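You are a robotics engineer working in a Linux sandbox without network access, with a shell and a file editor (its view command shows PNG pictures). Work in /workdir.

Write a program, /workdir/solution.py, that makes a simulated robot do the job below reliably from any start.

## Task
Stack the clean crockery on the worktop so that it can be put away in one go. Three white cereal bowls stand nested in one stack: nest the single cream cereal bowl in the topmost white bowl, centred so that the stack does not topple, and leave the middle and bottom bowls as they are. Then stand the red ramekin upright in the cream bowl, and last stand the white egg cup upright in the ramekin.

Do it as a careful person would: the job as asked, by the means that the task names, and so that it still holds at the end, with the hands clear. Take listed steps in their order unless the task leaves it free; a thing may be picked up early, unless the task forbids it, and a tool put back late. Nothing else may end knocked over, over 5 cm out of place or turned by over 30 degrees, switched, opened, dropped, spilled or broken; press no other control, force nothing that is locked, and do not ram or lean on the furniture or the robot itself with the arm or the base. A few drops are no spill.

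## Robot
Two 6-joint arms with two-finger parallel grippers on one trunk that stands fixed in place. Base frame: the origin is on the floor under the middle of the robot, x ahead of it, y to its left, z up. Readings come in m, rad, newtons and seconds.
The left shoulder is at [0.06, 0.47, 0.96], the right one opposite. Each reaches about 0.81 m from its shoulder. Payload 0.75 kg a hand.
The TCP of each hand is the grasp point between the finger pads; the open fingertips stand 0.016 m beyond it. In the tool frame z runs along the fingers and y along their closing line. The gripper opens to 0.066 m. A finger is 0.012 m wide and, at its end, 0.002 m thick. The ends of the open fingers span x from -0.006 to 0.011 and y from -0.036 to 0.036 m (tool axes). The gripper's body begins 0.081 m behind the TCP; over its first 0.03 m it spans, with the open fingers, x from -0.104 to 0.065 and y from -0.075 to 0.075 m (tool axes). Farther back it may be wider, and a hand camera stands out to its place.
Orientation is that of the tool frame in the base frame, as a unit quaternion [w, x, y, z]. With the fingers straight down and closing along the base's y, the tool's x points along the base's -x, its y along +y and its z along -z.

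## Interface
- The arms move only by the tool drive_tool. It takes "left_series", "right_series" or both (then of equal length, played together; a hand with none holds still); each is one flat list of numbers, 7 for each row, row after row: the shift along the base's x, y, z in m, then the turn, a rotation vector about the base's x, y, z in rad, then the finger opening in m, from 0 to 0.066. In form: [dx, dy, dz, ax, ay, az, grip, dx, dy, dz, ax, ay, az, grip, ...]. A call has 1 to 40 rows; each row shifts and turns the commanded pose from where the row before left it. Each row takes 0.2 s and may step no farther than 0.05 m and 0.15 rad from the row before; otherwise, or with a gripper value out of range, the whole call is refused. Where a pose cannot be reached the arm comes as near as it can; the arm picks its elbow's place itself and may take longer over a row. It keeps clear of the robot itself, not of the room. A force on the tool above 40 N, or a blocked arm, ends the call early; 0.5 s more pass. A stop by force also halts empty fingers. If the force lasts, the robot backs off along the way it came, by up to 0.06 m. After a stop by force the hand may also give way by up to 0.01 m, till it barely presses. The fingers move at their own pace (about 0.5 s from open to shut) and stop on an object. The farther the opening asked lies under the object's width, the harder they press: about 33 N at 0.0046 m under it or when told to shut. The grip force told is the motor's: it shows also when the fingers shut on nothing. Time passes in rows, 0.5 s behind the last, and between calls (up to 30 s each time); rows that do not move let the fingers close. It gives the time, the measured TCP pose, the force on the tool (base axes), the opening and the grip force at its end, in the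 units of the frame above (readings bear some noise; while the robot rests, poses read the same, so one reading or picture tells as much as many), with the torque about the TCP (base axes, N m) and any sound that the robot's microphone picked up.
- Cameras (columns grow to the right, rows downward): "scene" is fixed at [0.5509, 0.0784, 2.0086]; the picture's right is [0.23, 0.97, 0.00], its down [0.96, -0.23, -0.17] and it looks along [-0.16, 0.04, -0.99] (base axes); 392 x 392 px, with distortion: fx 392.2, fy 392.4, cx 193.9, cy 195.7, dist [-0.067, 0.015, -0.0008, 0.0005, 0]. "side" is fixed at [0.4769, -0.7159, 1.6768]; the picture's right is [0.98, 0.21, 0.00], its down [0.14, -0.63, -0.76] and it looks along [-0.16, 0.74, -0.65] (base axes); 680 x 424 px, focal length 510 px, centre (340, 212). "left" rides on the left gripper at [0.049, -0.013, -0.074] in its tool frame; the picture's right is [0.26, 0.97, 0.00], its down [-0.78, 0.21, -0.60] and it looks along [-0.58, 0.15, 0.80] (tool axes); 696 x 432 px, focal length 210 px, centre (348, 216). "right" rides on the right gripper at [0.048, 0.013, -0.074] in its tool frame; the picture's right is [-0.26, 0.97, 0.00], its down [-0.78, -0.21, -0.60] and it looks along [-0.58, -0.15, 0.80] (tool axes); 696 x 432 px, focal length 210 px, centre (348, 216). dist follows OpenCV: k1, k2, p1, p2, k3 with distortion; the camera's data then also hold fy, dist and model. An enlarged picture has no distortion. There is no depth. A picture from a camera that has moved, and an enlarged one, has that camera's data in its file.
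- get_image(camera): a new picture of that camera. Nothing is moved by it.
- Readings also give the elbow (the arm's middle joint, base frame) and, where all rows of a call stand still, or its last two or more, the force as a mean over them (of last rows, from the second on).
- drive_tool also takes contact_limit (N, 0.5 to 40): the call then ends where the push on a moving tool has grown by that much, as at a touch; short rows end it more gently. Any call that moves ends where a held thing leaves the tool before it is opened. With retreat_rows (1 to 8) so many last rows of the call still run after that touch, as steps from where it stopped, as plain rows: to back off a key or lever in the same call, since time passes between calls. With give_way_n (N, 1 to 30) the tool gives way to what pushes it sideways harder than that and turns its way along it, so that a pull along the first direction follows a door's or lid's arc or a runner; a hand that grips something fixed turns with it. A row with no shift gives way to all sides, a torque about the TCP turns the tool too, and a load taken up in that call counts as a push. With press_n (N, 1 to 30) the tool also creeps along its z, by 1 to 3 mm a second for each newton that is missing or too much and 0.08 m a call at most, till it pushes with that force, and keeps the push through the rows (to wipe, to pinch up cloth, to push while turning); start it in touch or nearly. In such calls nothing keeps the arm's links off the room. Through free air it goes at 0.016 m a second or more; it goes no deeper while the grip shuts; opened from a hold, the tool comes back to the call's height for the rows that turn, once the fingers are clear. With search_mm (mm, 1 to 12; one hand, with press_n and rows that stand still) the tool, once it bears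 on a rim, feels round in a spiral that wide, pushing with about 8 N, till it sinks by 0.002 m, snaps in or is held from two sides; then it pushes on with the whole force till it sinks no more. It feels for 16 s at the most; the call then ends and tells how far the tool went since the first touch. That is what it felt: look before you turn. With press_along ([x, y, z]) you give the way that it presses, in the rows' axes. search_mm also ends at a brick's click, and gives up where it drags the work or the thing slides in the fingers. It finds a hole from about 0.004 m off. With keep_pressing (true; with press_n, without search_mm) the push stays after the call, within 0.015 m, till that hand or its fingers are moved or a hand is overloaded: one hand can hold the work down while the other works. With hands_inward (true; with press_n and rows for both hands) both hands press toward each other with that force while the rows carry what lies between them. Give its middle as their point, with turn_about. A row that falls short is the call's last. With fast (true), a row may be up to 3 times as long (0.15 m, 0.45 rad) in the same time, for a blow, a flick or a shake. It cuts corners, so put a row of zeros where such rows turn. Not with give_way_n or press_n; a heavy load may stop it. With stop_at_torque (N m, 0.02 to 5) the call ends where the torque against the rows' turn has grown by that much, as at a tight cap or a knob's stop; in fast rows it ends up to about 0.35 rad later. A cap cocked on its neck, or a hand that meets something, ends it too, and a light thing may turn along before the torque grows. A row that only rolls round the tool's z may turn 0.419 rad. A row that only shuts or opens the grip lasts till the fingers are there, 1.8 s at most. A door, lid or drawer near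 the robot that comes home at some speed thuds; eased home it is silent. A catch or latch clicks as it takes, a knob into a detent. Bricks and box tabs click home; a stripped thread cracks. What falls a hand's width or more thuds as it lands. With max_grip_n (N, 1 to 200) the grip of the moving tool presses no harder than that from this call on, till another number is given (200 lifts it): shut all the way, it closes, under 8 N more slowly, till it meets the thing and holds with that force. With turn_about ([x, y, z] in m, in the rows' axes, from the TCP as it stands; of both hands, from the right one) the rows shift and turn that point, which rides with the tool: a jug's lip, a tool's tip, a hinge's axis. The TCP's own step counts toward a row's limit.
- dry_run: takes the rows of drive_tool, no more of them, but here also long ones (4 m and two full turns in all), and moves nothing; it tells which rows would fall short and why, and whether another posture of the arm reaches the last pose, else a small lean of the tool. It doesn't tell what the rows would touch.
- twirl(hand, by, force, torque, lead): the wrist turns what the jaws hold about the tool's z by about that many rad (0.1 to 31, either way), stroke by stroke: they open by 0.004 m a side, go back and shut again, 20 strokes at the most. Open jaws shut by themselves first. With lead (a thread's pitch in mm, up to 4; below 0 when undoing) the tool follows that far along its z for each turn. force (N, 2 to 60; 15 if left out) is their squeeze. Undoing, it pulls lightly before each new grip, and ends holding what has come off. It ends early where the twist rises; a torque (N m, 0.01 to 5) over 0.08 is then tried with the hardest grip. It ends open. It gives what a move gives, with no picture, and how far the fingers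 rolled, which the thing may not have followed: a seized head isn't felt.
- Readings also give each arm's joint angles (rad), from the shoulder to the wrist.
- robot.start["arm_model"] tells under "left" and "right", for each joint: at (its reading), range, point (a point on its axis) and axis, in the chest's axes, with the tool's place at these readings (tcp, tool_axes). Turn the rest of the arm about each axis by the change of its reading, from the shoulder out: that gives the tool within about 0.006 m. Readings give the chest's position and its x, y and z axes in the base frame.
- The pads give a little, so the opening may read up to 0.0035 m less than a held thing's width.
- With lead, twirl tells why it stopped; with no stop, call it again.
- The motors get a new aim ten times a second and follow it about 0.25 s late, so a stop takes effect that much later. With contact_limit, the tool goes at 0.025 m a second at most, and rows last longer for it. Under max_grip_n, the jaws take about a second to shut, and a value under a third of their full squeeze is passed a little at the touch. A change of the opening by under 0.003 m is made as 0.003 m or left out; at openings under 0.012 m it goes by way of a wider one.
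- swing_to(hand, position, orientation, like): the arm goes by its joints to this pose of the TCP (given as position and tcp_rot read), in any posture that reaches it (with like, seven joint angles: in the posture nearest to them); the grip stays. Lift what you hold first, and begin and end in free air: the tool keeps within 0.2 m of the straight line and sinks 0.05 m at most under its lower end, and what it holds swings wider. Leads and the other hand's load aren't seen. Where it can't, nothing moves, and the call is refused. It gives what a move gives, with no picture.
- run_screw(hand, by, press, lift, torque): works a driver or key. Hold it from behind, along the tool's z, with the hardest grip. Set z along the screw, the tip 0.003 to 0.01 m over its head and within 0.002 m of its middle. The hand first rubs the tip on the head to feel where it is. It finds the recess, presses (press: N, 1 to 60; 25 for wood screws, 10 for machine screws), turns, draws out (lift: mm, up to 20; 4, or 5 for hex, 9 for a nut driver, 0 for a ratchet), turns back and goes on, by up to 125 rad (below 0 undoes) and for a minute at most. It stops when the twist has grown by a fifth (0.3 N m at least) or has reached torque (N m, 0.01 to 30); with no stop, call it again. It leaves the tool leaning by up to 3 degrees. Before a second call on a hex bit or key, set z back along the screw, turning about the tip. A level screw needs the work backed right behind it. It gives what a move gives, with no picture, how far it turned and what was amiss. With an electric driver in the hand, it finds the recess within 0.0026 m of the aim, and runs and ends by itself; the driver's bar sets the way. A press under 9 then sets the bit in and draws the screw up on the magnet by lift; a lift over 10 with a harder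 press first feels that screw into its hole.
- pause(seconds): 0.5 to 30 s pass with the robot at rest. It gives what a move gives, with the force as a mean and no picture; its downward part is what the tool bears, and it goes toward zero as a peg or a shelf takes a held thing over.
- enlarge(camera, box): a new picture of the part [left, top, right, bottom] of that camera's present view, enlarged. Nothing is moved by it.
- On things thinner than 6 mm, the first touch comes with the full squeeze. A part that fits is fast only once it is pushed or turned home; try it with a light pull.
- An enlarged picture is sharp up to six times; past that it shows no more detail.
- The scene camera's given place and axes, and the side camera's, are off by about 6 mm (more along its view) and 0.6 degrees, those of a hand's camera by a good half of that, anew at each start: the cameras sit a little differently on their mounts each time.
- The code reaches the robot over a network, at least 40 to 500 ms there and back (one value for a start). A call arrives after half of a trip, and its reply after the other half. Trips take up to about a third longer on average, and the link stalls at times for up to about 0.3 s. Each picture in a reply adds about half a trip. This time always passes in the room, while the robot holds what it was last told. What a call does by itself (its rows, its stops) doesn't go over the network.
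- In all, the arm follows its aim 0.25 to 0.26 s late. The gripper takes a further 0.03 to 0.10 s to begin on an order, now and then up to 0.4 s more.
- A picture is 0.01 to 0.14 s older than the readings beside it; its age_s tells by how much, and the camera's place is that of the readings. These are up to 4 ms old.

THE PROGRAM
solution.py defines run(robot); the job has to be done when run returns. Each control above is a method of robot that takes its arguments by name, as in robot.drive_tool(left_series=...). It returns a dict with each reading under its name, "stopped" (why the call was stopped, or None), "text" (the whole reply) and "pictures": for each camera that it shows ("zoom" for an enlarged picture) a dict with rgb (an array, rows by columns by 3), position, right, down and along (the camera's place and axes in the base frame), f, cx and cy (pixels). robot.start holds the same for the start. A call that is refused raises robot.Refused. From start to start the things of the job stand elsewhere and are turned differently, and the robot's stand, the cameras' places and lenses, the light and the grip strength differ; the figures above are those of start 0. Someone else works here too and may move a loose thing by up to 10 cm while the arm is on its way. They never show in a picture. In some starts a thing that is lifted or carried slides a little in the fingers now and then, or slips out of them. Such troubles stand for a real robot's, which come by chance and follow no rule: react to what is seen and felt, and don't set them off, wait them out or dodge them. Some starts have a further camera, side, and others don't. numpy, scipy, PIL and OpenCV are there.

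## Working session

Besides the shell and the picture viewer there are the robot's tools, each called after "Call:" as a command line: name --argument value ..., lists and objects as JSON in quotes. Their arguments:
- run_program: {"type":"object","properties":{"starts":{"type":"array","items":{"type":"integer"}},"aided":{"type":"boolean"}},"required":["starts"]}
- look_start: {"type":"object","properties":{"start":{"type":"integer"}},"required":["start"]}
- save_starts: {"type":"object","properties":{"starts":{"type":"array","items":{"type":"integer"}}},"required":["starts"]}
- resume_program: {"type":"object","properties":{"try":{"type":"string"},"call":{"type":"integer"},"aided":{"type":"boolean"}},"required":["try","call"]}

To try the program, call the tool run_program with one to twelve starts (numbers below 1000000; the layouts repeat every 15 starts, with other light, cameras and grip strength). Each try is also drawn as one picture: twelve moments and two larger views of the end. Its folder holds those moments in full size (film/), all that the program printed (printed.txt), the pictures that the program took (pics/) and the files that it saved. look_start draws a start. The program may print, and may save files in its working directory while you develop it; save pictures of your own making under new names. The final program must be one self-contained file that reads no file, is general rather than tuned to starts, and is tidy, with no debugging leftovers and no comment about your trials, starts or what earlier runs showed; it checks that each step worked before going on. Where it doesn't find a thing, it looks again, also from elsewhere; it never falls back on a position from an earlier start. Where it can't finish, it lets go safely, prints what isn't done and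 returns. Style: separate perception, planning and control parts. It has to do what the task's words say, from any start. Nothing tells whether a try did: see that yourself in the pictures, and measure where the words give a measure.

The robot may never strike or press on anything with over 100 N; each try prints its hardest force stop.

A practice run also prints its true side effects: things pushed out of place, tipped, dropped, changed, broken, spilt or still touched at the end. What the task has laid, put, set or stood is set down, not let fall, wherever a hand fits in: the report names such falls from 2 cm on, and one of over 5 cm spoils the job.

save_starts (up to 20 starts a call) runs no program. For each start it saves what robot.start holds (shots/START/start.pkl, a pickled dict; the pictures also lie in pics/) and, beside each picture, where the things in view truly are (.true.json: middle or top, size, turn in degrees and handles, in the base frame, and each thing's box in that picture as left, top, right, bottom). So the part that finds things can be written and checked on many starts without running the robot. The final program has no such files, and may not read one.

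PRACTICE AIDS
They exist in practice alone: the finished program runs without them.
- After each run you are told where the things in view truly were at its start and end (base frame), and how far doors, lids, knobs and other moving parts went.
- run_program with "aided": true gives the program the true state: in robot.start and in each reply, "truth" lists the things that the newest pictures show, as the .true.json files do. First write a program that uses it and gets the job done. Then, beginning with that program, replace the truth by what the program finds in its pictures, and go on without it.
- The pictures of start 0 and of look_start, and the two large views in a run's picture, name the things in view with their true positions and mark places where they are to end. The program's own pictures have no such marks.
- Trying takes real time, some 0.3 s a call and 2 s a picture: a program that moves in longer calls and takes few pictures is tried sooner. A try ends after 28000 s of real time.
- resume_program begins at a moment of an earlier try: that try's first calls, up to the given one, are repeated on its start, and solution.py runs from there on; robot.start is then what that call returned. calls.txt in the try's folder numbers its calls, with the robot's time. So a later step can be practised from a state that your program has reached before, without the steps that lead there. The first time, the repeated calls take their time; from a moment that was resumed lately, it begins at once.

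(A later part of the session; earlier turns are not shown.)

```bash
cd /workdir && cat src/d_survey.py src/e_plan.py
```

```text
# ---------------------------------------------------------------- perception: finding things

WORK_AREA = ((0.22, 0.82), (-0.66, 0.54))
LEAST_SUPPORT = {STACK: 0.5, BOWL: 0.65, RAMEKIN: 0.5, EGG_CUP: 0.8}


def likely_places(view, name, count, area=WORK_AREA):
    """The places on the worktop where the outline of an upright thing best meets a picture's edges."""
    shape, tile, step = SHAPES[name], 0.12, 0.004
    side = np.arange(-tile / 2, tile / 2, step)
    shifts = np.stack(np.meshgrid(side, side, [0.0]), -1).reshape(-1, 3)
    places, scores = [np.zeros((0, 3))], [np.zeros(0)]
    for x, y in itertools.product(*(np.arange(low + tile / 2, high, tile) for low, high in area)):
        pose = Pose(np.array([x, y, WORKTOP]))
        local = view.pose.inverse() @ pose
        shown = view.shows(view.pixels(local.p + shifts @ view.pose.R + shape.height * local.axis))
        if local.p[2] < 0.08 or not shown.any():
            continue
        outline = outline_of(name, view.pose, {name: pose}, shape.radius / 5)
        outline = outline.where(outline.kinds != ANY_CONTRAST)
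        blur = np.clip(np.round(1.6 * step * view.f[0] / local.p[2]) / 2, 1.0, 4.0)
        places.append(pose.p + shifts[shown])
        scores.append(shift_scores(view, local.outward(outline.points), outline.normals @ local.R.T, outline.kinds,
                                   shifts[shown] @ view.pose.R, blur))
    places, scores = np.concatenate(places), np.concatenate(scores)
    return [Pose(place) for place in places[distinct_best(scores, places, shape.radius, count)]]


def colours_on(view, pose, radius, height):
    pixels = view.project(pose.outward(circle(radius, height, 48)))
    return view.sample(pixels[view.shows(pixels)][:, None])[:, 0] if view.shows(pixels).any() else np.zeros((1, 3))


def inside_colour(view, name, pose):
    shape = SHAPES[name]
    return np.median(colours_on(view, pose, 0.75 * shape.radius, shape.height), axis=0)


def warmth(colour):
    return (colour[..., 0] - colour[..., 2]) / (colour[..., 0] + colour[..., 2] + 10)


def redness(colour):
    return (colour[..., 0] - colour[..., 1]) / (colour[..., 0] + 10)


def surroundings(view, name, pose):
    """The colours just outside a thing's silhouette."""
    outline = outline_of(name, view.pose, {name: pose}, SHAPES[name].radius / 5)
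    hull = cv2.convexHull(view.project(pose.outward(outline.points)).astype(np.float32))[:, 0]
    margin = 0.014 * view.f[0] / np.linalg.norm(pose.p - view.pose.p)
    pixels = hull + margin * unit(hull - hull.mean(0))
    return view.sample(pixels[:, None])[:, 0]


def fit_standing(view, name, pose, others, reaches):
    """Fits an upright thing on the worktop to a fixed camera's picture."""
    doubts = {CAMERA: doubt(1e-4, 0.01), name: doubt(0.01, 0.2, 0.002)}
    fitter = Fitter(view, {CAMERA: view.pose, **others, name: pose}, doubts, {CAMERA: view.pose})
    fit = fitter.fit(fitter.beliefs, [name], reaches)
    return Pose(np.r_[fit.poses[name].p[:2], pose.p[2]]), fit.support[name]


def looks_like(view, name, pose):
    """Whether the colours at a fitted place suit the thing: white or cream against the neutral worktop, or a red wall."""
    inside, around = inside_colour(view, name, pose), np.median(surroundings(view, name, pose), axis=0)
    if name == RAMEKIN:
        wall = np.concatenate([colours_on(view, pose, SHAPES[name].radius - 0.001, z) for z in (0.043, 0.03, 0.015)])
        return np.percentile(redness(wall), 80) > redness(inside) + 0.1
    if name == EGG_CUP:
        return abs(warmth(inside) - warmth(around)) < 0.08 and warmth(around) < 0.24
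    return inside.mean() > 1.2 * around.mean()


def find_things(view, names, known, area=WORK_AREA):
    """Finds the named things upright on the worktop, away from the known ones. Gives their poses and support."""
    found = {}
    for name in sorted(names, key=lambda n: -SHAPES[n].radius):
        taken = {**known, **{n: pose for n, (pose, _) in found.items()}}
        options = []
        for place in likely_places(view, name, 10 if name == EGG_CUP else 4, area):
            if any(np.linalg.norm((place.p - pose.p)[:2]) < SHAPES[name].radius + SHAPES[n].radius - 0.015
                   for n, pose in taken.items()):
                continue
            scale = view.f[0] / np.linalg.norm(place.p - view.pose.p) / 350
            pose, support = fit_standing(view, name, place, taken, np.maximum(np.array([3.0, 2.0, 1.0]) * scale, 2))
            if support > LEAST_SUPPORT[name] and looks_like(view, name, pose):
                options.append((pose, support))
        options.sort(key=lambda option: -option[1])
        if name == STACK and BOWL in names:
            options = sorted(options[:2], key=lambda option: warmth(inside_colour(view, name, option[0])))
        if options:
            found[name] = options[0]
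    if STACK in names and BOWL in names:
        warmths = [warmth(inside_colour(view, name, found[name][0])) for name in (STACK, BOWL) if name in found]
        if len(warmths) < 2 or warmths[1] < warmths[0] + 0.04:
            found = {name: entry for name, entry in found.items() if name not in (STACK, BOWL)}
    return found


def free_spots(view, name, things):
    """Places among the things where one of them could be stood: clear of all, and bare worktop in the picture."""
    radius, places = SHAPES[name].radius, np.array([pose.p for pose in things.values()])
    bare = np.median(np.concatenate([surroundings(view, n, pose) for n, pose in things.items()]), axis=0)
    spots, rooms = [], []
    for x, y in itertools.product(*(np.arange(places[:, k].min() + 0.03, places[:, k].max(), 0.015) for k in (0, 1))):
        spot = Pose(np.array([x, y, WORKTOP]))
        room = min(np.linalg.norm((pose.p - spot.p)[:2]) - SHAPES[n].radius - radius for n, pose in things.items())
        colours = np.concatenate([colours_on(view, spot, r, 0.0) for r in np.linspace(0.01, radius + 0.01, 5)])
        odd = (np.abs(np.log((colours + 10) / (bare + 10))).max(1) > 0.45) | (np.abs(warmth(colours) - warmth(bare)) > 0.12)
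        if room > 0.025 and odd.mean() < 0.03:
            spots.append(spot.p)
            rooms.append(room)
    return [Pose(spots[k]) for k in distinct_best(np.array(rooms), np.reshape(spots, (-1, 3)), 0.04, 16)]


# ---------------------------------------------------------------- perception: what is known

ORDER = [STACK, BOWL, RAMEKIN, EGG_CUP]
SEAT_HEIGHT = {STACK: 3 * NEST_PITCH, BOWL: 0.0155, RAMEKIN: 0.008}
LEEWAY = {BOWL: (0.006, 0.006, np.radians(5)), RAMEKIN: (0.012, 0.007, np.radians(7)), EGG_CUP: (0.017, 0.008, np.radians(10))}


class World:
    """The poses of the crockery, as the fixed cameras place it, and which of it stands in the pile."""

    def __init__(self):
        self.things, self.pile, self.spots = {}, [STACK], []

    def others(self, name):
        return {n: pose for n, pose in self.things.items() if n != name}

    def seat(self):
        """Where the foot of the next thing is to stand."""
        top = self.pile[-1]
        return Pose(self.things[top].outward(SEAT_HEIGHT[top] * UP))

    def is_seated(self, name):
        aside, above, tilt = LEEWAY[name]
        offset = self.things[name].p - self.seat().p
        return np.linalg.norm(offset[:2]) < aside and abs(offset[2]) < above and self.things[name].tilt < tilt

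    def survey(self, view, names):
        """Looks for these things on the worktop. Returns those that it doesn't find."""
        known = {name: pose for name, pose in self.things.items() if name not in names}
        found = find_things(view, names, known)
        self.things.update({name: pose for name, (pose, _) in found.items()})
        return [name for name in names if name not in found]

    def fitter(self, arm, view, doubts, pivots=None):
        beliefs = {CAMERA: arm.pose @ arm.mount, **self.things}
        if arm.held:
            beliefs[arm.held] = arm.pose @ arm.grip
        doubts = {CAMERA: doubt(0.0003, 0.1), **{name: doubt(0.0003, 0.2) for name in self.things}, **doubts}
        return Fitter(view, beliefs, doubts, {CAMERA: Pose(arm.pose.p), **(pivots or {})}, arm.held)

    def locate(self, arm, view, names, span):
        """Corrects the hand's pose by things in its picture, which may lie up to span from where they are expected."""
        fitter = self.fitter(arm, view, {CAMERA: np.maximum(arm.doubt(), doubt(span / 3, 0, 0))})
        fit = fitter.fit(fitter.beliefs, names, (8, 6, 4, 3))
        for name in names:
            if fit.quality < 0.75:
                fit = max(fit, fitter.fit(fitter.search(name, CAMERA, span).poses, names, (4, 3)), key=lambda f: f.quality)
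        if fit.quality < 0.55:
            return False
        arm.correct(fit.poses[CAMERA] @ arm.mount.inverse())
        return True

    def measure(self, arm, view, name, span):
        """Measures the pose of one thing, by a hand whose own pose is known. It may lie up to span off."""
        fitter = self.fitter(arm, view, {name: doubt(span / 4, 300 * span)})
        fit = fitter.fit(fitter.beliefs, [name], (8, 6, 4, 3))
        if fit.quality < 0.7:
            fit = max(fit, fitter.search(name, name, span), key=lambda f: f.quality)
        if fit.quality < 0.45:
            return False
        self.things[name] = fit.poses[name]
        return True

    def measure_grip(self, arm, view, play):
        """Measures how the held thing sits. It may slide along the fingers and swing between them; else it has little play."""
        name, closing, way = arm.held, arm.pose.R[:, 1], arm.pose.R @ arm.way_out
        pinch = {name: Pose(arm.pose.outward(FINGER_TIP), np.column_stack([np.cross(closing, way), closing, way]))}

        def fitter(slide, swing):
            across = slide if name == EGG_CUP else 0.0
            doubts = np.r_[across + play * 0.0004, play * 0.0004, slide, np.radians([play * 0.8, swing, play * 0.4])]
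            return self.fitter(arm, view, {name: doubts}, pinch)

        close = fitter(0.0015, 2.0)
        fit = close.fit(close.beliefs, [name], (3 + 2 * play, 6, 4, 3))
        if fit.quality < 0.76:
            wide = fitter(0.01, 15.0).search_grip()
            fit = wide if wide.quality > fit.quality + 0.03 else fit
        if fit.quality < 0.45:
            return False
        self.things[name] = fit.poses[name]
        arm.grip = arm.pose.inverse() @ fit.poses[name]
        return True


# ---------------------------------------------------------------- planning

NEAR, HOVER = 0.04, 0.085
YAWS = spins(2, np.radians(np.arange(0, 360, 10)))
RELAY_COST = 3.0


@dataclass(frozen=True)
class Grasp:
    """The tool's pose in a thing's frame, and the way by which the fingers come and go."""
    tool: Pose
    way: np.ndarray
    opening: float
    release: float
    droop: np.ndarray
    cost: float

    def turned(self, R):
        return replace(self, tool=Pose(np.zeros(3), R) @ self.tool, way=R @ self.way, droop=R @ self.droop)

    def at(self, thing, distance=0.0):
        """The tool's pose on a thing, drawn back by a distance: first along the way, then upward."""
        along = min(distance, NEAR)
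        return (thing @ self.tool.shifted(along * self.way)).shifted((distance - along) * UP)

    def loaded(self):
        """The tool's pose in the thing's frame once the thing hangs in the fingers."""
        return nudged(self.tool, np.r_[0, 0, 0, -self.droop], self.tool.outward(FINGER_TIP))


def tool_at(tip, closing, pointing):
    R = np.column_stack([np.cross(closing, pointing), closing, pointing])
    return Pose(tip - R @ FINGER_TIP, R)


def rim_grasps(shape, depths, droop):
    """Pinches of the wall, with the fingers skewed along it by various angles. Deep ones hold best."""
    top = np.argmax(shape.line[:, 1])

    def mid_wall(height):
        faces = (shape.line[:top], shape.line[:top:-1])
        return np.array([np.mean([np.interp(height, f[:, 1], f[:, 0]) for f in faces]), 0, height])

    along = np.array([0.0, 1.0, 0.0])
    for depth, sign, skew in itertools.product(depths, (1, -1), np.radians(np.arange(-50, 51, 10))):
        tip = mid_wall(shape.height - depth)
        way = unit(mid_wall(shape.height - 0.004) - tip)
        tool = tool_at(tip + 0.3 * depth * np.tan(skew) * along, sign * np.cross(along, way),
                       np.sin(skew) * along - np.cos(skew) * way)
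        cost = 2.5 * skew ** 2 + 0.1 * (1 / depth - 1 / max(depths))
        yield Grasp(tool, way, 0.034, 0.014, -droop * along, cost)
        yield Grasp(tool, way, 0.018, 0.014, -droop * along, cost + 2)


def cup_grasps(shape, depth):
    """Grasps across the cup, with the fingers leaning by various angles."""
    for lean in np.radians(np.arange(-55, 56, 5)):
        tip = np.array([0.006 * np.sin(lean), 0, shape.height - depth * (0.4 + 0.6 * np.cos(lean))])
        tool = tool_at(tip, np.array([0.0, 1.0, 0.0]), np.array([np.sin(lean), 0, -np.cos(lean)]))
        yield Grasp(tool, UP, OPEN, 0.064, np.zeros(3), 1.2 * lean ** 2)


GRASPS = {
    BOWL: list(rim_grasps(SHAPES[BOWL], [0.021, 0.018, 0.015], np.radians(4.5))),
    RAMEKIN: list(rim_grasps(SHAPES[RAMEKIN], [0.026, 0.022, 0.018, 0.015, 0.012], np.radians(-2))),
    EGG_CUP: list(cup_grasps(SHAPES[EGG_CUP], 0.022)),
}


def clearance(points, things):
    """Distance of each point from the worktop and the things."""
    room = points[..., 2] - WORKTOP
    for name, pose in things.items():
        room = np.minimum(room, SHAPES[name].distance(pose.inward(points)))
    return room


def crowding(room, least, ample):
    """0 with ample room, rising to 4 with the least that will do, infinite below that."""
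    share = np.min((room - least) / (ample - least), axis=-1)
    return np.where(share >= 0, 4 * np.maximum(1 - share, 0) ** 2, np.inf)


def view_cost(name, tool, mount):
    """A camera that looks flat over the rim sees little of it."""
    ray = tool.outward(mount.p) - SHAPES[name].height * UP
    return 1.5 * max(0.0, 1 - np.arcsin(unit(ray)[2]) / np.radians(35))


def round_about(thing, tool):
    """Positions and orientations of the tool at each yaw about a thing's axis."""
    return thing.outward(YAWS @ tool.p), thing.R @ YAWS @ tool.R


def reach_costs(arm, p, R, lifts):
    """The strain of tool poses and of these lifts from them, with the lean that each needs against the lean allowed."""
    p, R = arm.as_read_many(p, R)
    cost = 0.0
    for weight, lift, allowed in [(1.0, 0.0, 0.025)] + [(0.3, *entry) for entry in lifts]:
        lean = arm.kinematics.lean_needed(p + lift, R)
        excess = np.linalg.norm(lean, axis=1) / allowed
        cost += weight * arm.kinematics.strain(p + lift, turn(lean) @ R) + np.where(excess < 2.5, excess ** 2, np.inf)
    return cost


def roll_at(arm, p, R):
    return arm.kinematics.angles(p, R)[..., 5]


def pick_costs(arm, name, grasp, things):
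    """The cost of taking a thing by a grasp at each yaw. What lies behind the things is not known to be clear."""
    thing, others = things[name], {n: pose for n, pose in things.items() if n != name}
    p, R = round_about(thing, grasp.tool)
    back = NEAR * (YAWS @ grasp.way) @ thing.R.T
    cost = reach_costs(arm, p, R, [(back, 0.1), (back + (HOVER - NEAR) * UP, 0.4)])
    cost += 0.05 * np.abs(roll_at(arm, p, R) - roll_at(arm, arm.read.p, arm.read.R))
    able = np.isfinite(cost)
    if able.any():
        skin = hand_skin(grasp.opening)[::2]
        points = p[able, None] + skin @ np.swapaxes(R[able], 1, 2)
        behind = np.maximum(thing.p[0] + SHAPES[name].radius + 0.03 - points[..., 0], points[..., 2] - WORKTOP - 0.1)
        room = np.minimum(clearance(points, others), np.maximum(behind, 0.012))
        rear = np.minimum(FINGER_TIP[2] - skin[:, 2], 0.1)
        cost[able] += crowding(room, 0.002 + 0.08 * rear, 0.015 + 0.2 * rear)
    return cost


def place_costs(arm, tool, release, seat, others):
    """The cost of setting a thing on a seat at each yaw, with the tool at that pose in the thing's frame."""
    p, R = round_about(seat, tool)
    cost = reach_costs(arm, p, R, [(NEAR * UP, 0.15), (HOVER * UP, 0.3)])
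    able = np.isfinite(cost)
    if able.any():
        skin = hand_skin(release)
        rear = FINGER_TIP[2] - skin[:, 2]
        cost[able] += crowding(clearance(p[able, None] + skin @ np.swapaxes(R[able], 1, 2), others), 0.04 * rear, 0.005 + 0.1 * rear)
    return cost


@dataclass(frozen=True)
class Plan:
    cost: float
    arm: object = None
    grasp: Grasp = None
    seat: Pose = None


def plan_transfer(arms, name, things, seat):
    """The cheapest arm and grasp to take a thing from where it is and set it on a seat."""
    others = {n: pose for n, pose in things.items() if n != name}
    best = Plan(np.inf)
    for grasp, arm in itertools.product(sorted(GRASPS[name], key=lambda g: g.cost), arms):
        cost = grasp.cost + view_cost(name, grasp.tool, arm.mount)
        if cost >= best.cost:
            continue
        picking = pick_costs(arm, name, grasp, things)
        if cost + picking.min() >= best.cost:
            continue
        placing = place_costs(arm, grasp.loaded(), grasp.release, seat, others)
        first, last = (roll_at(arm, *round_about(pose, grasp.tool)) for pose in (things[name], seat))
        total = cost + picking + np.min(placing + 0.1 * np.abs(first[:, None] - last), axis=1)
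        if total.min() < best.cost:
            best = Plan(total.min(), arm, grasp.turned(YAWS[np.argmin(total)]), seat)
    return best


def plan_step(arms, name, things, seat, spots):
    """The transfer of a thing to its seat, or first to a spot on the worktop from which that is much easier."""
    best = plan_transfer(arms, name, things, seat)
    least = best.cost - RELAY_COST
    for spot in spots if least > 2 else []:
        onward = plan_transfer(arms, name, {**things, name: spot}, seat)
        first = plan_transfer(arms, name, things, spot) if onward.cost < least else Plan(np.inf)
        if first.cost + onward.cost < least:
            best, least = first, first.cost + onward.cost
    return best


def plan_placing(arm, seats, others):
    """The pose in which a held thing is best let go: over one of the seats, and as low as the fingers fit."""
    tool, best, least = arm.grip.inverse(), None, np.inf
    for seat, lift in itertools.product(seats, (0.0, 0.004, 0.008, 0.012)):
        raised = seat.shifted(lift * UP)
        costs = (place_costs(arm, tool, arm.grasp.release, raised, others) + 400 * lift + 5 * np.linalg.norm(seat.p - arm.pose.p)
                 + 0.5 * np.abs(roll_at(arm, *round_about(raised, tool)) - roll_at(arm, arm.read.p, arm.read.R)))
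        if costs.min() < least:
            best, least = Pose(raised.p, YAWS[np.argmin(costs)]), costs.min()
    return best


def plan_look(arms, spot):
    """An arm, and a pose in which its open fingers hover over a spot."""
    options = []
    for arm, grasp in itertools.product(arms, GRASPS[EGG_CUP]):
        p, R = round_about(Pose(spot), grasp.at(Pose(-SHAPES[EGG_CUP].height * UP), HOVER))
        costs = reach_costs(arm, p, R, []) + grasp.cost + 0.05 * np.abs(roll_at(arm, p, R))
        options.append((costs.min(), arm, Pose(p[np.argmin(costs)], R[np.argmin(costs)])))
    return min(options, key=lambda option: option[0])[1:]


def straight_path(start, goal):
    return [start.towards(goal, share) for share in np.linspace(0, 1, 5)]


def plan_route(arm, goal, skin, things, level):
    """A way of the tool to a goal (as the arm reads it) on which these points of the tool's frame stay clear.
    It crosses at the level or above; without a level it stays as low as it can. The wrist turns evenly on it."""
    start, kinematics = arm.read, arm.kinematics
    first, last = kinematics.angles_at(start), kinematics.angles_at(goal)
    top = max(start.p[2], goal.p[2], level or 0)
    courses = [[(0.0, height), (1.0, height)] for height in top + np.array([0, 0.025, 0.05, 0.09, 0.14])]
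    if level is None:
        courses = [[]] + [[(share if goal.p[2] > start.p[2] else 1 - share, top)] for share in (0.8, 0.6, 0.4, 0.2)] + courses
    best, least = None, np.inf
    for course in courses:
        corners, path = [(0.0, start.p[2])] + course + [(1.0, goal.p[2])], [start]
        for a, b in zip(corners, corners[1:]):
            for share, height in np.linspace(a, b, 2 + int(30 * (b[0] - a[0]) + 100 * abs(b[1] - a[1])))[1:]:
                place = np.r_[(start.p + share * (goal.p - start.p))[:2], height]
                path.append(kinematics.within_reach(Pose(place, kinematics.pose(first + share * (last - first)).R)))
        room = clearance(np.array([arm.as_true(pose).outward(skin) for pose in path]), things).min(1)
        gone = np.r_[0, np.cumsum([np.linalg.norm(b.p - a.p) for a, b in zip(path, path[1:])])]
        need = np.minimum(0.035, np.minimum(room[0] + 0.2 * gone, room[-1] + 0.2 * (gone[-1] - gone)))
        lack = np.max(need - room)
        if lack < least - 0.002:
            best, least = path, lack
        if lack < 0.006:
            break
    return best


def paced(path, step, swing):
    """The poses of a path row by row, easing in and out, with at most that step (m) and swing (rad) a row."""
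    spans = [max(np.linalg.norm(b.p - a.p) / step, np.linalg.norm(turn_vector(b.R @ a.R.T)) / swing, 1e-6)
             for a, b in zip(path, path[1:])]
    gone = np.r_[0, np.cumsum(spans)]
    count = int(np.ceil(gone[-1])) + (2 if gone[-1] > 1.5 else 0)
    speeds = np.minimum(np.minimum(np.arange(1, count + 1), np.arange(count, 0, -1)), 2.5)
    while gone[-1] * speeds.max() / speeds.sum() > 1.05:
        speeds = np.insert(speeds, len(speeds) // 2, 2.5)
    places = np.interp(np.cumsum(speeds) / speeds.sum() * gone[-1], gone, np.arange(len(path)))
    index = np.minimum(places.astype(int), len(path) - 2)
    return [path[0]] + [path[i].towards(path[i + 1], place - i) for i, place in zip(index, places)]
```

```bash
cd /workdir && cat src/f_arm.py src/g_job.py
```

```text
# ---------------------------------------------------------------- control: one arm

class Setback(Exception):
    """A step did not work out."""


class Arm:
    """An arm: its readings, what its camera has shown of their error, what it holds, and its moves."""
    BRISK, CAREFUL, SLOW = (0.04, 0.13), (0.022, 0.09), (0.007, 0.04)
    SLACK = np.radians([0.08, 0.8, 0.3, 0.05, 0.12, 0.03])
    NEGLIGIBLE = np.radians([0.05, 0.12, 0.2, 0.3, 0.3, 0.4])
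    SAG = 0.07

    def __init__(self, robot, side):
        self.robot, self.side, self.kinematics = robot, side, Kinematics(side)
        self.note(robot.start)
        self.opening, self.command, self.last_sense = OPEN, self.read, np.zeros(6)
        self.given_mount = self.mount = self.read.inverse() @ View(robot.start["pictures"][side]).pose
        self.offset, self.twist, self.checked_at = np.zeros(3), np.eye(3), None
        self.held, self.grip, self.grasp, self.way_out = None, None, None, None

    def note(self, reply):
        w, x, y, z = reply[self.side + "_tcp_rot"]
        self.read = Pose(np.array(reply[self.side + "_position"], float), Rotation.from_quat([x, y, z, w]).as_matrix())
        self.gap = reply[self.side + "_finger_gap"]

    def heading(self, p):
        ray = p - self.kinematics.shoulder
        return spins(2, np.arctan2(ray[..., 1], ray[..., 0]))

    def error_turn(self, p):
        """The hand's turn against its reading. It swings round the shoulder with the arm."""
        return self.heading(p) @ self.twist @ np.swapaxes(self.heading(p), -1, -2)

    def as_true(self, read):
        return Pose(read.p + self.offset, self.error_turn(read.p) @ read.R)

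    def as_read_many(self, p, R):
        return p - self.offset, np.swapaxes(self.error_turn(p), -1, -2) @ R

    def as_read(self, pose):
        return self.kinematics.within_reach(Pose(*self.as_read_many(pose.p, pose.R)))

    @property
    def pose(self):
        return self.as_true(self.read)

    def correct(self, tool):
        """Takes over the pose of the tool as a picture showed it."""
        self.offset = tool.p - self.read.p
        self.twist = self.heading(self.read.p).T @ tool.R @ self.read.R.T @ self.heading(self.read.p)
        self.checked_at = self.read

    def doubt(self):
        """How far the tool may have strayed from its corrected reading since the last picture."""
        if self.checked_at is None:
            return doubt(0.015, 4.0, 0.005)
        gone = np.linalg.norm(self.read.p - self.checked_at.p)
        turned = np.linalg.norm(turn_vector(self.read.R @ self.checked_at.R.T))
        return doubt(0.0015 + 0.06 * gone + 0.003 * turned, min(0.7 + 8 * gone + 1.5 * turned, 3.0),
                     min(0.001 + 0.015 * gone + 0.002 * turned, 0.005))

    def picture(self):
        view = View(self.robot.get_image(camera=self.side)["pictures"][self.side])
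        self.read = view.pose @ self.given_mount.inverse()
        return view

    def look(self):
        view = self.picture()
        view.hide_fingers(self.mount, self.gap)
        return view

    def calibrate(self):
        """Finds where the camera sits on the hand, from the fingers in its picture; if need be at other gaps too."""
        shots = [(View(self.robot.start["pictures"][self.side]), self.gap)]
        self.mount, match = calibrate_mount(shots, self.given_mount)
        for opening in (0.04, 0.02):
            if match < 0.8:
                self.set_fingers(opening)
                shots.append((self.picture(), self.gap))
                self.mount, match = calibrate_mount(shots, self.given_mount)

    def drive(self, commands):
        """Leads the commanded pose through these poses."""
        rows = []
        for command in commands:
            change = change_between(command, self.command, np.zeros(3))
            parts = int(max(np.linalg.norm(change[:3]) / 0.049, np.linalg.norm(change[3:]) / 0.148)) + 1
            rows += [[*change / parts, self.opening]] * parts
            self.command = command
        for first in range(0, len(rows), 40):
            reply = self.robot.drive_tool(**{self.side + "_series": np.ravel(rows[first:first + 40]).tolist()})
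            self.note(reply)
            if reply["stopped"] or any("out of reach" in key for key in reply):
                self.command, self.last_sense = self.read, np.zeros(6)
            if reply["stopped"]:
                raise Setback(f"the {self.side} arm {reply['stopped']}")

    def sag(self, angles):
        """How far the joints yield to the arm's weight."""
        upper, fore = self.kinematics.UPPER_ARM * np.sin(angles[1]), self.kinematics.FOREARM * np.sin(angles[1] + angles[2])
        return self.SAG * np.array([0, upper + fore, fore, 0, 0, 0])

    def follow(self, path, pace):
        """Follows a path from the present reading. The command allows for the sag, and for the slack of a joint that reverses."""
        angles = [self.kinematics.angles_at(pose) for pose in paced(path, *pace)]
        lead = self.kinematics.angles_at(self.command) - angles[0] + self.sag(angles[0])
        reached, commands = angles[0], []
        for present, coming in zip(angles, angles[1:] + angles[-1:]):
            turning = np.abs(coming - reached) > self.NEGLIGIBLE
            sense = np.where(turning, np.sign(coming - reached), self.last_sense)
            lead, self.last_sense = lead + (sense - self.last_sense) * self.SLACK, sense
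            commands.append(self.kinematics.pose(present + lead - self.sag(present)))
            reached = np.where(turning, coming, reached)
        self.drive(commands + commands[-1:])

    def settle(self, target, tolerance):
        """Makes up for what the soft joints leave undone of a move."""
        for _ in range(4):
            error = change_between(target, self.read, np.zeros(3))
            if np.linalg.norm(error[:3]) < tolerance and np.linalg.norm(error[3:]) < 0.012 + 6 * tolerance:
                break
            self.follow(straight_path(self.read, target), self.SLOW)

    def move(self, goal, pace, tolerance):
        target = self.as_read(goal)
        self.follow(straight_path(self.read, target), pace)
        self.settle(target, tolerance)

    def travel(self, goal, things, level=None):
        """Goes to a pose by a way clear of the things."""
        skin = hand_skin(max(self.gap, self.opening))[::3]
        if self.held:
            skin = np.r_[skin, self.grip.outward(SHAPES[self.held].skin(0.02))]
        target = self.as_read(goal)
        path = plan_route(self, target, skin, {n: pose for n, pose in things.items() if n != self.held}, level)
        self.follow(path, self.CAREFUL if self.held else self.BRISK)
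        self.settle(target, 0.008)

    def set_fingers(self, opening):
        self.opening = opening
        self.drive([self.command] * 3)

    def has_hold(self):
        return self.held is not None and self.gap > 0.001

    def let_go(self):
        """Opens the fingers a little, and draws them back by the way they came."""
        if self.opening < self.grasp.release:
            self.set_fingers(self.grasp.release)
        way, self.held, self.way_out = self.way_out, None, None
        self.move(self.pose.shifted(NEAR * self.pose.R @ way), self.SLOW, 0.01)


# ---------------------------------------------------------------- control: the job

class Job:
    ROUNDS = 14
    CROSSING_LEVEL = 1.13
    DESCENT = ((0.05, 0.005), (0.022, 0.003), (0.008, 0.0025), (0.001, 0.003))

    def __init__(self, robot):
        self.robot, self.world = robot, World()
        self.arms = [Arm(robot, side) for side in ("left", "right")]

    def do(self):
        """Adds one thing after another to the pile. After a setback it clears the hands and looks afresh."""
        for arm in self.arms:
            arm.calibrate()
        for _ in range(self.ROUNDS):
            if self.world.pile != ORDER:
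                self.attempt(self.advance)
        for _ in range(3):
            if self.attempt(self.clear_hands):
                break
        left = ORDER[len(self.world.pile):]
        print("Not done: " + ", ".join(left) + " not on the pile." if left else "Done: all is stacked.")

    def attempt(self, step):
        try:
            step()
        except (Setback, self.robot.Refused) as setback:
            print("Setback:", setback)
            return False
        return True

    def advance(self):
        world, name = self.world, ORDER[len(self.world.pile)]
        self.clear_hands()
        self.take_stock(name)
        if not world.is_seated(name):
            plan = plan_step(self.arms, name, world.things, world.seat(), world.spots)
            if plan.arm is None:
                raise Setback(f"no hand can take the {name} where it is")
            arm = plan.arm
            self.rest([other for other in self.arms if other is not arm])
            self.pick(self.approach(plan, name), name)
            if plan.seat.p[2] < WORKTOP + 0.01:
                return self.set_aside(arm, [plan.seat])
            self.set_on_pile(arm)
            self.check_placing(arm, name)
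        world.pile.append(name)

    def rest(self, arms, bearing=0.3):
        for arm in arms:
            goal = arm.as_true(arm.kinematics.rest_pose(bearing))
            if np.linalg.norm(goal.p - arm.pose.p) > 0.02:
                arm.travel(goal, self.world.things, self.CROSSING_LEVEL)

    def clear_hands(self):
        """Stands what a hand still holds on the worktop, and takes both arms out of the way."""
        for arm in self.arms:
            if arm.has_hold():
                self.world.measure(arm, arm.look(), arm.held, 0.02)
                self.set_aside(arm, self.world.spots)
            elif arm.way_out is not None:
                arm.let_go()
        self.rest(self.arms)

    def take_stock(self, name):
        """Looks where the loose things are. For the next one and the pile it looks on from elsewhere."""
        world = self.world
        sought = [n for n in ORDER if n not in world.pile or n not in world.things]
        cameras = [camera for camera in ("scene", "side") if camera in self.robot.start["pictures"]]
        for bearing, camera in itertools.product((0.3, 0.9), cameras):
            self.rest(self.arms, bearing)
            view = View(self.robot.get_image(camera=camera)["pictures"][camera])
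            sought = world.survey(view, sought)
            if name not in sought and STACK not in sought:
                world.spots = [world.things[name]] + free_spots(view, name, world.things)
                return
        if STACK in sought or not self.look_into_pile(name):
            raise Setback(f"the {STACK if STACK in sought else name} can't be found")

    def look_into_pile(self, name):
        world = self.world
        world.things.pop(name, None)
        arm, pose = plan_look(self.arms, world.seat().p + SHAPES[name].height * UP)
        arm.opening = OPEN
        arm.travel(pose, world.things, self.CROSSING_LEVEL)
        world.things[name] = world.seat()
        view = arm.look()
        if world.locate(arm, view, world.pile[-2:], 0.04) and world.measure(arm, view, name, 0.02):
            return True
        del world.things[name]
        return False

    def find(self, arm, names, span):
        if not self.world.locate(arm, arm.look(), names, span):
            raise Setback(f"the {names[-1]} is not where it was")

    def approach(self, plan, name):
        """Brings the hand over a thing, and settles on the grasp once the hand's camera has seen it."""
        arm, things = plan.arm, self.world.things
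        for _ in range(3):
            arm.opening = plan.grasp.opening
            arm.travel(plan.grasp.at(things[name], HOVER), things, self.CROSSING_LEVEL)
            self.find(arm, [name], 0.045)
            opening, plan = plan.grasp.opening, plan_transfer([arm], name, things, plan.seat)
            if plan.arm is None:
                raise Setback(f"the {arm.side} hand can't take the {name}")
            error = change_between(plan.grasp.at(things[name], HOVER), arm.pose, np.zeros(3))
            if np.linalg.norm(error[:3]) < 0.03 and np.linalg.norm(error[3:]) < 0.4 and plan.grasp.opening == opening:
                break
        return plan

    def pick(self, plan, name):
        arm, grasp, thing = plan.arm, plan.grasp, self.world.things[name]
        arm.grasp, arm.way_out, arm.opening = grasp, grasp.tool.R.T @ grasp.way, grasp.opening
        for distance, pace, tolerance in ((NEAR, arm.CAREFUL, 0.003), (0.0, arm.SLOW, 0.0025)):
            for _ in range(4):
                arm.move(grasp.at(thing, distance), pace, 0.7 * tolerance)
                self.find(arm, [name], 0.015)
                miss = np.linalg.norm(grasp.at(thing, distance).p - arm.pose.p)
                if miss < tolerance:
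                    break
            if miss > 2.5 * tolerance:
                raise Setback(f"the fingers don't get to the {name}")
        arm.held, arm.grip = name, arm.pose.inverse() @ thing
        arm.set_fingers(0.0)
        self.check_hold(arm, arm.look(), 0.015)
        arm.move(arm.pose.shifted(NEAR * UP), arm.SLOW, 0.01)
        self.check_hold(arm, arm.look(), 0.015)

    def check_hold(self, arm, view, span):
        if not arm.has_hold():
            raise Setback(f"the {arm.held} is not in the hand")
        if not self.world.measure(arm, view, arm.held, span):
            raise Setback(f"the {arm.held} doesn't sit in the hand as it should")

    def placing(self, arm, seats):
        place = plan_placing(arm, seats, self.world.others(arm.held))
        if place is None:
            raise Setback(f"the {arm.held} can't be set down as it is held")
        return place

    def set_on_pile(self, arm):
        """Carries the held thing over the pile and lowers it step by step, with a look at both after each."""
        world, name = self.world, arm.held
        below = world.pile[-2:]

        def goal(height):
            return place.shifted(height * UP) @ arm.grip.inverse()

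        place = self.placing(arm, [world.seat()])
        arm.travel(goal(HOVER), world.things)
        view = arm.look()
        self.check_hold(arm, view, 0.015)
        if not world.locate(arm, view, below, 0.04):
            raise Setback("the pile is not where it was")
        place = self.placing(arm, [world.seat()])
        for height, tolerance in ((HOVER, 0.008),) + self.DESCENT:
            for _ in range(4):
                miss = np.linalg.norm(goal(height).p - arm.pose.p)
                if miss < tolerance:
                    break
                arm.move(goal(height), arm.SLOW, 0.7 * tolerance)
                view = arm.look()
                self.check_hold(arm, view, 0.006)
                if not world.locate(arm, view, below, 0.012) and height > 0.03:
                    raise Setback("the pile is not where it was")
        world.things[name] = arm.pose @ arm.grip
        arm.let_go()

    def set_aside(self, arm, spots):
        """Stands the held thing on the worktop."""
        name, place = arm.held, self.placing(arm, spots)
        arm.travel(place.shifted(0.03 * UP) @ arm.grip.inverse(), self.world.things)
        for height, tolerance in ((0.012, 0.003), (-0.004, np.inf)):
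            self.world.measure(arm, arm.look(), name, 0.015)
            arm.move(place.shifted(height * UP) @ arm.grip.inverse(), arm.SLOW, tolerance)
        self.world.things[name] = place
        arm.let_go()

    def check_placing(self, arm, name):
        """Looks from above whether the thing stands in the pile as it should."""
        world = self.world
        for lift in (0.0, HOVER - NEAR):
            if lift:
                arm.move(arm.pose.shifted(lift * UP), arm.CAREFUL, 0.01)
            view = arm.look()
            seen = world.locate(arm, view, world.pile[-2:], 0.012) and world.measure(arm, view, name, 0.012)
        if not (seen and world.is_seated(name)):
            raise Setback(f"the {name} doesn't stand in the pile as it should")


def run(robot):
    Job(robot).do()
```

```bash
cd /workdir && cat dev/suffix.py dev/rp.py dev/t13.py dev/lib.py mk.sh dev/mont.py; ls runs
```

```text
# ======== development logging
import pickle as _pickle, time as _time, traceback as _tb
np.set_printoptions(precision=1, suppress=True, linewidth=220)
_D = dict(n=0, ims=[], truth=[], t=0.0, fits=[], log=[], cases=[], moves=[])
def _log(*a): _D['log'].append(' '.join(str(x) for x in a))
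class _Rec:
    def __init__(s, robot): s.r = robot; s.log = [('start', {}, dict(robot.start))]; s.start = robot.start; s.Refused = robot.Refused
    def __getattr__(s, n):
        def f(**k):
            r = getattr(s.r, n)(**k); q = dict(r)
            if q.get('pictures'):
                q['pictures'] = {c: {**p, 'rgb': cv2.imencode('.png', np.asarray(p['rgb']))[1]} for c, p in q['pictures'].items()}
                _D['truth'] = r.get('truth', []); _D['n'] += 1
            _D['t'] = r.get('time', _D['t']); _D['call'] = len(s.log)
            s.log.append((n, k, q))
            if n == 'drive_tool':
                h = 'left' if 'left_series' in k else 'right'; rows = np.reshape(k[h + '_series'], (-1, 7))
                _log(f"   #{len(s.log)-1} t{_D['t']:.0f} {h[0]} rows {len(rows)} d", rows[:, :3].sum(0) * 1e3, np.degrees(rows[:, 3:6].sum(0)), 'g%.0f' % (rows[-1, 6] * 1e3), '->', np.array(r[h + '_position']) * 1e3,
                     'gap %.1f f %.0f' % (r[h + '_finger_gap'] * 1e3, r[h + '_finger_force']), 'F', np.round(r[h + '_ft_force']), r['stopped'] or '', [x + ':' + str(r[x]) for x in r if 'reach' in x or 'sound' in x or 'heard' in x] or '')
            return r
        return f
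def _truth(name):
    for t in _D['truth']:
        if 'foot_top_z' in t and t['name'] == {BOWL: 'cereal bowl'}.get(name, name): return t
def _tr(name):
    t = _truth(name)
    return '' if not t else f"TRUE {np.array(t['centre'])*1e3} tilt {t['tilt']}"
def _draw(F, fit, names, text):
    v = np.clip(F.view.rgb[:, :, ::-1], 0, 255).astype(np.uint8).copy()
    cs, _ = cv2.findContours(F.view.hidden, cv2.RETR_LIST, cv2.CHAIN_APPROX_NONE); cv2.drawContours(v, cs, -1, (255, 128, 0), 1)
    for n in names:
        o = F.outline(fit.poses, n, 6.0); u = F.view.pixels(F.in_camera(fit.poses, n).outward(o.points)); k = F.view.shows(u)
        for p, kk in zip(u[k], o.kinds[k]): cv2.circle(v, tuple((p * 16).astype(int)), 16, [(0, 255, 0), (255, 255, 0), (255, 0, 255)][kk], -1, cv2.LINE_AA, 4)
    cv2.putText(v, text, (5, 425), 0, 0.6, (0, 255, 255), 2)
    return v
def _patch(cls, name):
    def deco(f):
        old = getattr(cls, name)
        setattr(cls, name, lambda *a, **k: f(old, *a, **k))
    return deco
@_patch(Fitter, 'judge')
def _(old, s, poses, names):
    fit = old(s, poses, names); _D['fits'].append((s, fit, list(names))); return fit
def _save(tag, names):
    c = [x for x in _D['fits'] if list(x[2]) == list(names)]
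    if c:
        b = max(c, key=lambda x: mean_support(x[1]))
        s = ' '.join(f'{n[:5]} {b[1].support[n]:.2f}/{b[1].seen[n]:.0f}' for n in b[2])
        cv2.imwrite(f"f{_D['n']:03d}_{tag}.jpg", _draw(*b, f"{_D['n']} {tag} {s}"), [1, 88])
        return s + f" fits {len(_D['fits'])}"
def _case(kind, s, arm, a):
    st = {k: ((v.p, v.R) if isinstance(v, Pose) else v) for k, v in vars(arm).items() if k in ('side', 'read', 'gap', 'mount', 'offset', 'twist', 'checked_at', 'held', 'grip')}
    _D['cases'].append((kind, _D['n'], _D['call'], st, {n: (p.p, p.R) for n, p in s.things.items()}, list(s.pile), [list(x) if isinstance(x, list) else x for x in a]))
@_patch(Arm, 'follow')
def _(old, s, path, pace):
    K = s.kinematics; a = K.angles_at(path[0]); b = K.angles_at(path[-1]); s0 = s.last_sense
    old(s, path, pace)
    _D['moves'].append((s.side, s.held, a, b, K.angles_at(s.read), s0, s.last_sense, K.angles_at(s.command), path[-1].p - path[0].p, s.read.p - path[-1].p))
    _D['log'][-1] = _D['log'][-1].split(' d ')[0] + f" want {(path[-1].p - path[0].p) * 1e3} miss {(s.read.p - path[-1].p) * 1e3} " + _D['log'][-1].split('->')[1]
@_patch(World, 'locate')
def _(old, s, arm, view, names, span):
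    _case('locate', s, arm, (names, span))
    _D['fits'] = []; was = arm.offset; ok = old(s, arm, view, names, span)
    _log(f"P{_D['n']} locate", ok, _save('loc', names), 'offset', arm.offset * 1e3, 'change', (arm.offset - was) * 1e3, 'twist', np.degrees(turn_vector(arm.twist)), '' if ok else _tr(names[-1]))
    return ok
@_patch(World, 'measure')
def _(old, s, arm, view, name, span):
    _case('measure', s, arm, (name, span))
    _D['fits'] = []; held = arm.held == name; was = arm.grip if held else s.things[name]; ok = old(s, arm, view, name, span); p = s.things[name]
    if held:
        c = change_between(arm.grip, was, was.inward(FINGER_TIP)); x = f"slid {c[:3] * 1e3} {np.degrees(c[3:])} depth {(SHAPES[name].height - arm.grip.inward(FINGER_TIP)[2]) * 1e3:.1f}"
        if np.linalg.norm(c[:3]) > 0.005 or np.linalg.norm(c[3:]) > 0.15: _print(f"t{_D['t']:.0f} {x}")
    else: x = f"off seat {(p.p - s.seat().p) * 1e3}"
    _log(f"P{_D['n']} measure", ok, _save('meas', [name]), 'centre', p.outward(SHAPES[name].height / 2 * UP) * 1e3, 'tilt %.1f' % np.degrees(p.tilt), x, _tr(name))
    return ok
@_patch(World, 'survey')
def _(old, s, view, names):
    r = old(s, view, names)
    _log(f"P{_D['n']} survey missing", r, {n[:5]: (s.things[n].p * 1e3).round()[:2].tolist() for n in names if n not in r}, [_tr(n) for n in names if n != STACK])
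    if r: _print(f"t{_D['t']:.0f} missing", [(n, _tr(n)) for n in r])
    return r
@_patch(Job, 'pick')
def _(old, s, plan, name, *a, **k):
    g = plan.grasp
    print(f"t{_D['t']:.0f} PICK {name} {plan.arm.side} cost {plan.cost:.1f} depth {(SHAPES[name].height - g.tool.outward(FINGER_TIP)[2]) * 1e3:.0f} skew {np.degrees(np.arcsin(-g.tool.R[:, 0] @ g.way)):.0f}" + (' RELAY' if plan.seat.p[2] < 0.92 else ''))
    return old(s, plan, name, *a, **k)
_run, _print = run, print
def print(*a):
    _print(*[str(x)[:100] if isinstance(x, Exception) else x for x in a]); _log('>>', *a)
def run(robot):
    rec = _Rec(robot); t0 = _time.process_time()
    try:
        _run(rec)
    except Exception:
        print(_tb.format_exc())
    print(f"end t{_D['t']:.0f} calls {len(rec.log)} pictures {_D['n']} cpu {_time.process_time() - t0:.0f}")
    _pickle.dump((_D['cases'], _D['moves']), open('cases.pkl', 'wb')); _pickle.dump(rec.log, open('log.pkl', 'wb')); open('dev.txt', 'w').write('\n'.join(_D['log']) + '\n')
from lib import *
class FA(Arm):
    def __init__(s,st):
        s.kinematics=Kinematics(st['side'])
        for k,v in st.items(): setattr(s,k,Pose(*v) if isinstance(v,tuple) else v)
def load(d):
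    C,M=pickle.load(open(d+'/cases.pkl','rb')); L=pickle.load(open(d+'/log.pkl','rb')); return C,L
def view_of(L,call,arm=None):
    p=dict(next(iter(L[call][2]['pictures'].values()))); p['rgb']=cv2.imdecode(p['rgb'],1); v=View(p)
    if arm: v.hide_fingers(arm.mount,arm.gap)
    return v
def truth(L,call,name):
    for t in L[call][2].get('truth',[]):
        if 'foot_top_z' in t and t['name']=={BOWL:'cereal bowl'}.get(name,name): return t
def world(things,pile):
    W=World(); W.things={n:Pose(*v) for n,v in things.items()}; W.pile=pile; return W
from rp import *
fits=[]
oj=Fitter.judge
def j(s,p,n): f=oj(s,p,n); fits.append(f); return f
Fitter.judge=j
for d in sys.argv[1:]:
    C,L=load(d); k=0; last=None; out=[]
    for kind,n,call,st,things,pile,args in C:
        if kind!='measure' or st['held']!=args[0]:
            if not st['held']: k=0
            continue
        arm=FA(st); W=world(things,pile); name=arm.held; v=view_of(L,call,arm)
        if k==0:
            tool=arm.grip.inverse(); g=min((g.turned(Y) for g in GRASPS[name] for Y in YAWS),key=lambda g:np.linalg.norm(g.tool.R-tool.R)+30*np.linalg.norm(g.tool.p-tool.p)) if 0 else None
            tip=tool.outward(FINGER_TIP); r=unit(tip*[1,1,0]); w=UP if name!=BOWL else unit(UP+0.25*r)
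            way=tool.R.T@w; way[1]=0; way=unit(way); out.append('\n  '+name[:5])
        else: arm.grip=last
        arm.way_out=way; was=arm.grip; fits.clear()
        ok=W.measure_grip(arm,v,4 if k<2 else 1); last=arm.grip; k+=1
        c=change_between(arm.grip,was,was.inward(FINGER_TIP)); t=truth(L,call,name); p=W.things[name]
        ez=(p.outward(SHAPES[name].height/2*UP)[2]-t['centre'][2])*1e3 if t else 0
        out.append(f"P{n}:{max(f.quality for f in fits):.2f}{'*' if len(fits)>1 else ''} {np.linalg.norm(c[:3])*1e3:.0f}/{np.degrees(np.linalg.norm(c[3:])):.0f} e{ez:+.0f}/{np.degrees(p.tilt)-(t['tilt'] if t else 0):+.0f}|")
    print(d[-11:],' '.join(out))
import sys,pickle,glob,time,json
sys.path.insert(0,'/workdir/dev')
from mont import mont
exec(''.join(open(f).read() for f in sorted(glob.glob('/workdir/src/*.py'))))
np.set_printoptions(precision=1,suppress=True,linewidth=200)
def read_pose(r,h):
    q=r[h+'_tcp_rot']; return Pose(np.array(r[h+'_position']), Rotation.from_quat([q[1],q[2],q[3],q[0]]).as_matrix())
def truth_poses(things):
    T={}
    for t in things:
        if t['name']=='cereal bowl' and 'top' in t: T[STACK]=Pose(np.array(t['top'][:2]+[0.91]))
        elif 'foot_top_z' in t:
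            n={'cereal bowl':BOWL}.get(t['name'],t['name'])
            if n in SHAPES and n not in T: T[n]=Pose(np.array(t['centre'][:2]+[t['foot_top_z'][0]]))
    return T
def draw(F,poses,names,s=1,text=''):
    v=np.clip(F.view.rgb[:,:,::-1],0,255).astype(np.uint8).copy()
    cs,_=cv2.findContours(F.view.hidden,cv2.RETR_LIST,cv2.CHAIN_APPROX_NONE); cv2.drawContours(v,cs,-1,(255,128,0),1)
    v=cv2.resize(v,None,fx=s,fy=s,interpolation=cv2.INTER_CUBIC)
    for n in names:
        o=F.outline(poses,n,6.0); u=F.view.pixels(F.in_camera(poses,n).outward(o.points)); k=F.view.shows(u)
        for p,kk in zip(u[k],o.kinds[k]): cv2.circle(v,tuple(((p+.5)*s*16-8).astype(int)),16,[(0,255,0),(255,255,0),(255,0,255)][kk],-1,cv2.LINE_AA,4)
    cv2.putText(v,text,(5,20),0,0.6,(0,255,255),2)
    return v
#!/bin/sh
cd /workdir
if [ "$1" = final ]; then cat src/*.py > solution.py; else cat src/*.py dev/suffix.py $1 > solution.py; fi
python3 -c "import solution"
import sys,cv2,numpy as np
def mont(ims,n,out,scale=1.0):
    H=max(i.shape[0] for i in ims);W=max(i.shape[1] for i in ims)
    ims=[cv2.copyMakeBorder(i,0,H-i.shape[0],0,W-i.shape[1],0) for i in ims]
    while len(ims)%n: ims.append(ims[0]*0)
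    m=np.vstack([np.hstack(ims[k:k+n]) for k in range(0,len(ims),n)])
    if scale!=1: m=cv2.resize(m,None,fx=scale,fy=scale,interpolation=cv2.INTER_AREA)
    cv2.imwrite(out,m)
if __name__=='__main__':
    ims=[]
    for f in sys.argv[3:]:
        i=cv2.imread(f); cv2.putText(i,f.split('/')[-1][:-4],(5,20),0,0.6,(0,255,255),2); ims.append(i)
    mont(ims,int(sys.argv[1]),'/workdir/pics/v.png',float(sys.argv[2]))
002_start0
003_start5
005_start4
006_start0
006_start1
006_start2
006_start5
006_start6
006_start8
007_start0
007_start1
007_start11
007_start13
007_start3
007_start7
008_start17
008_start19
008_start20
008_start21
008_start23
008_start24
008_start25
008_start27
008_start29
008_start30
008_start31
008_start34
```

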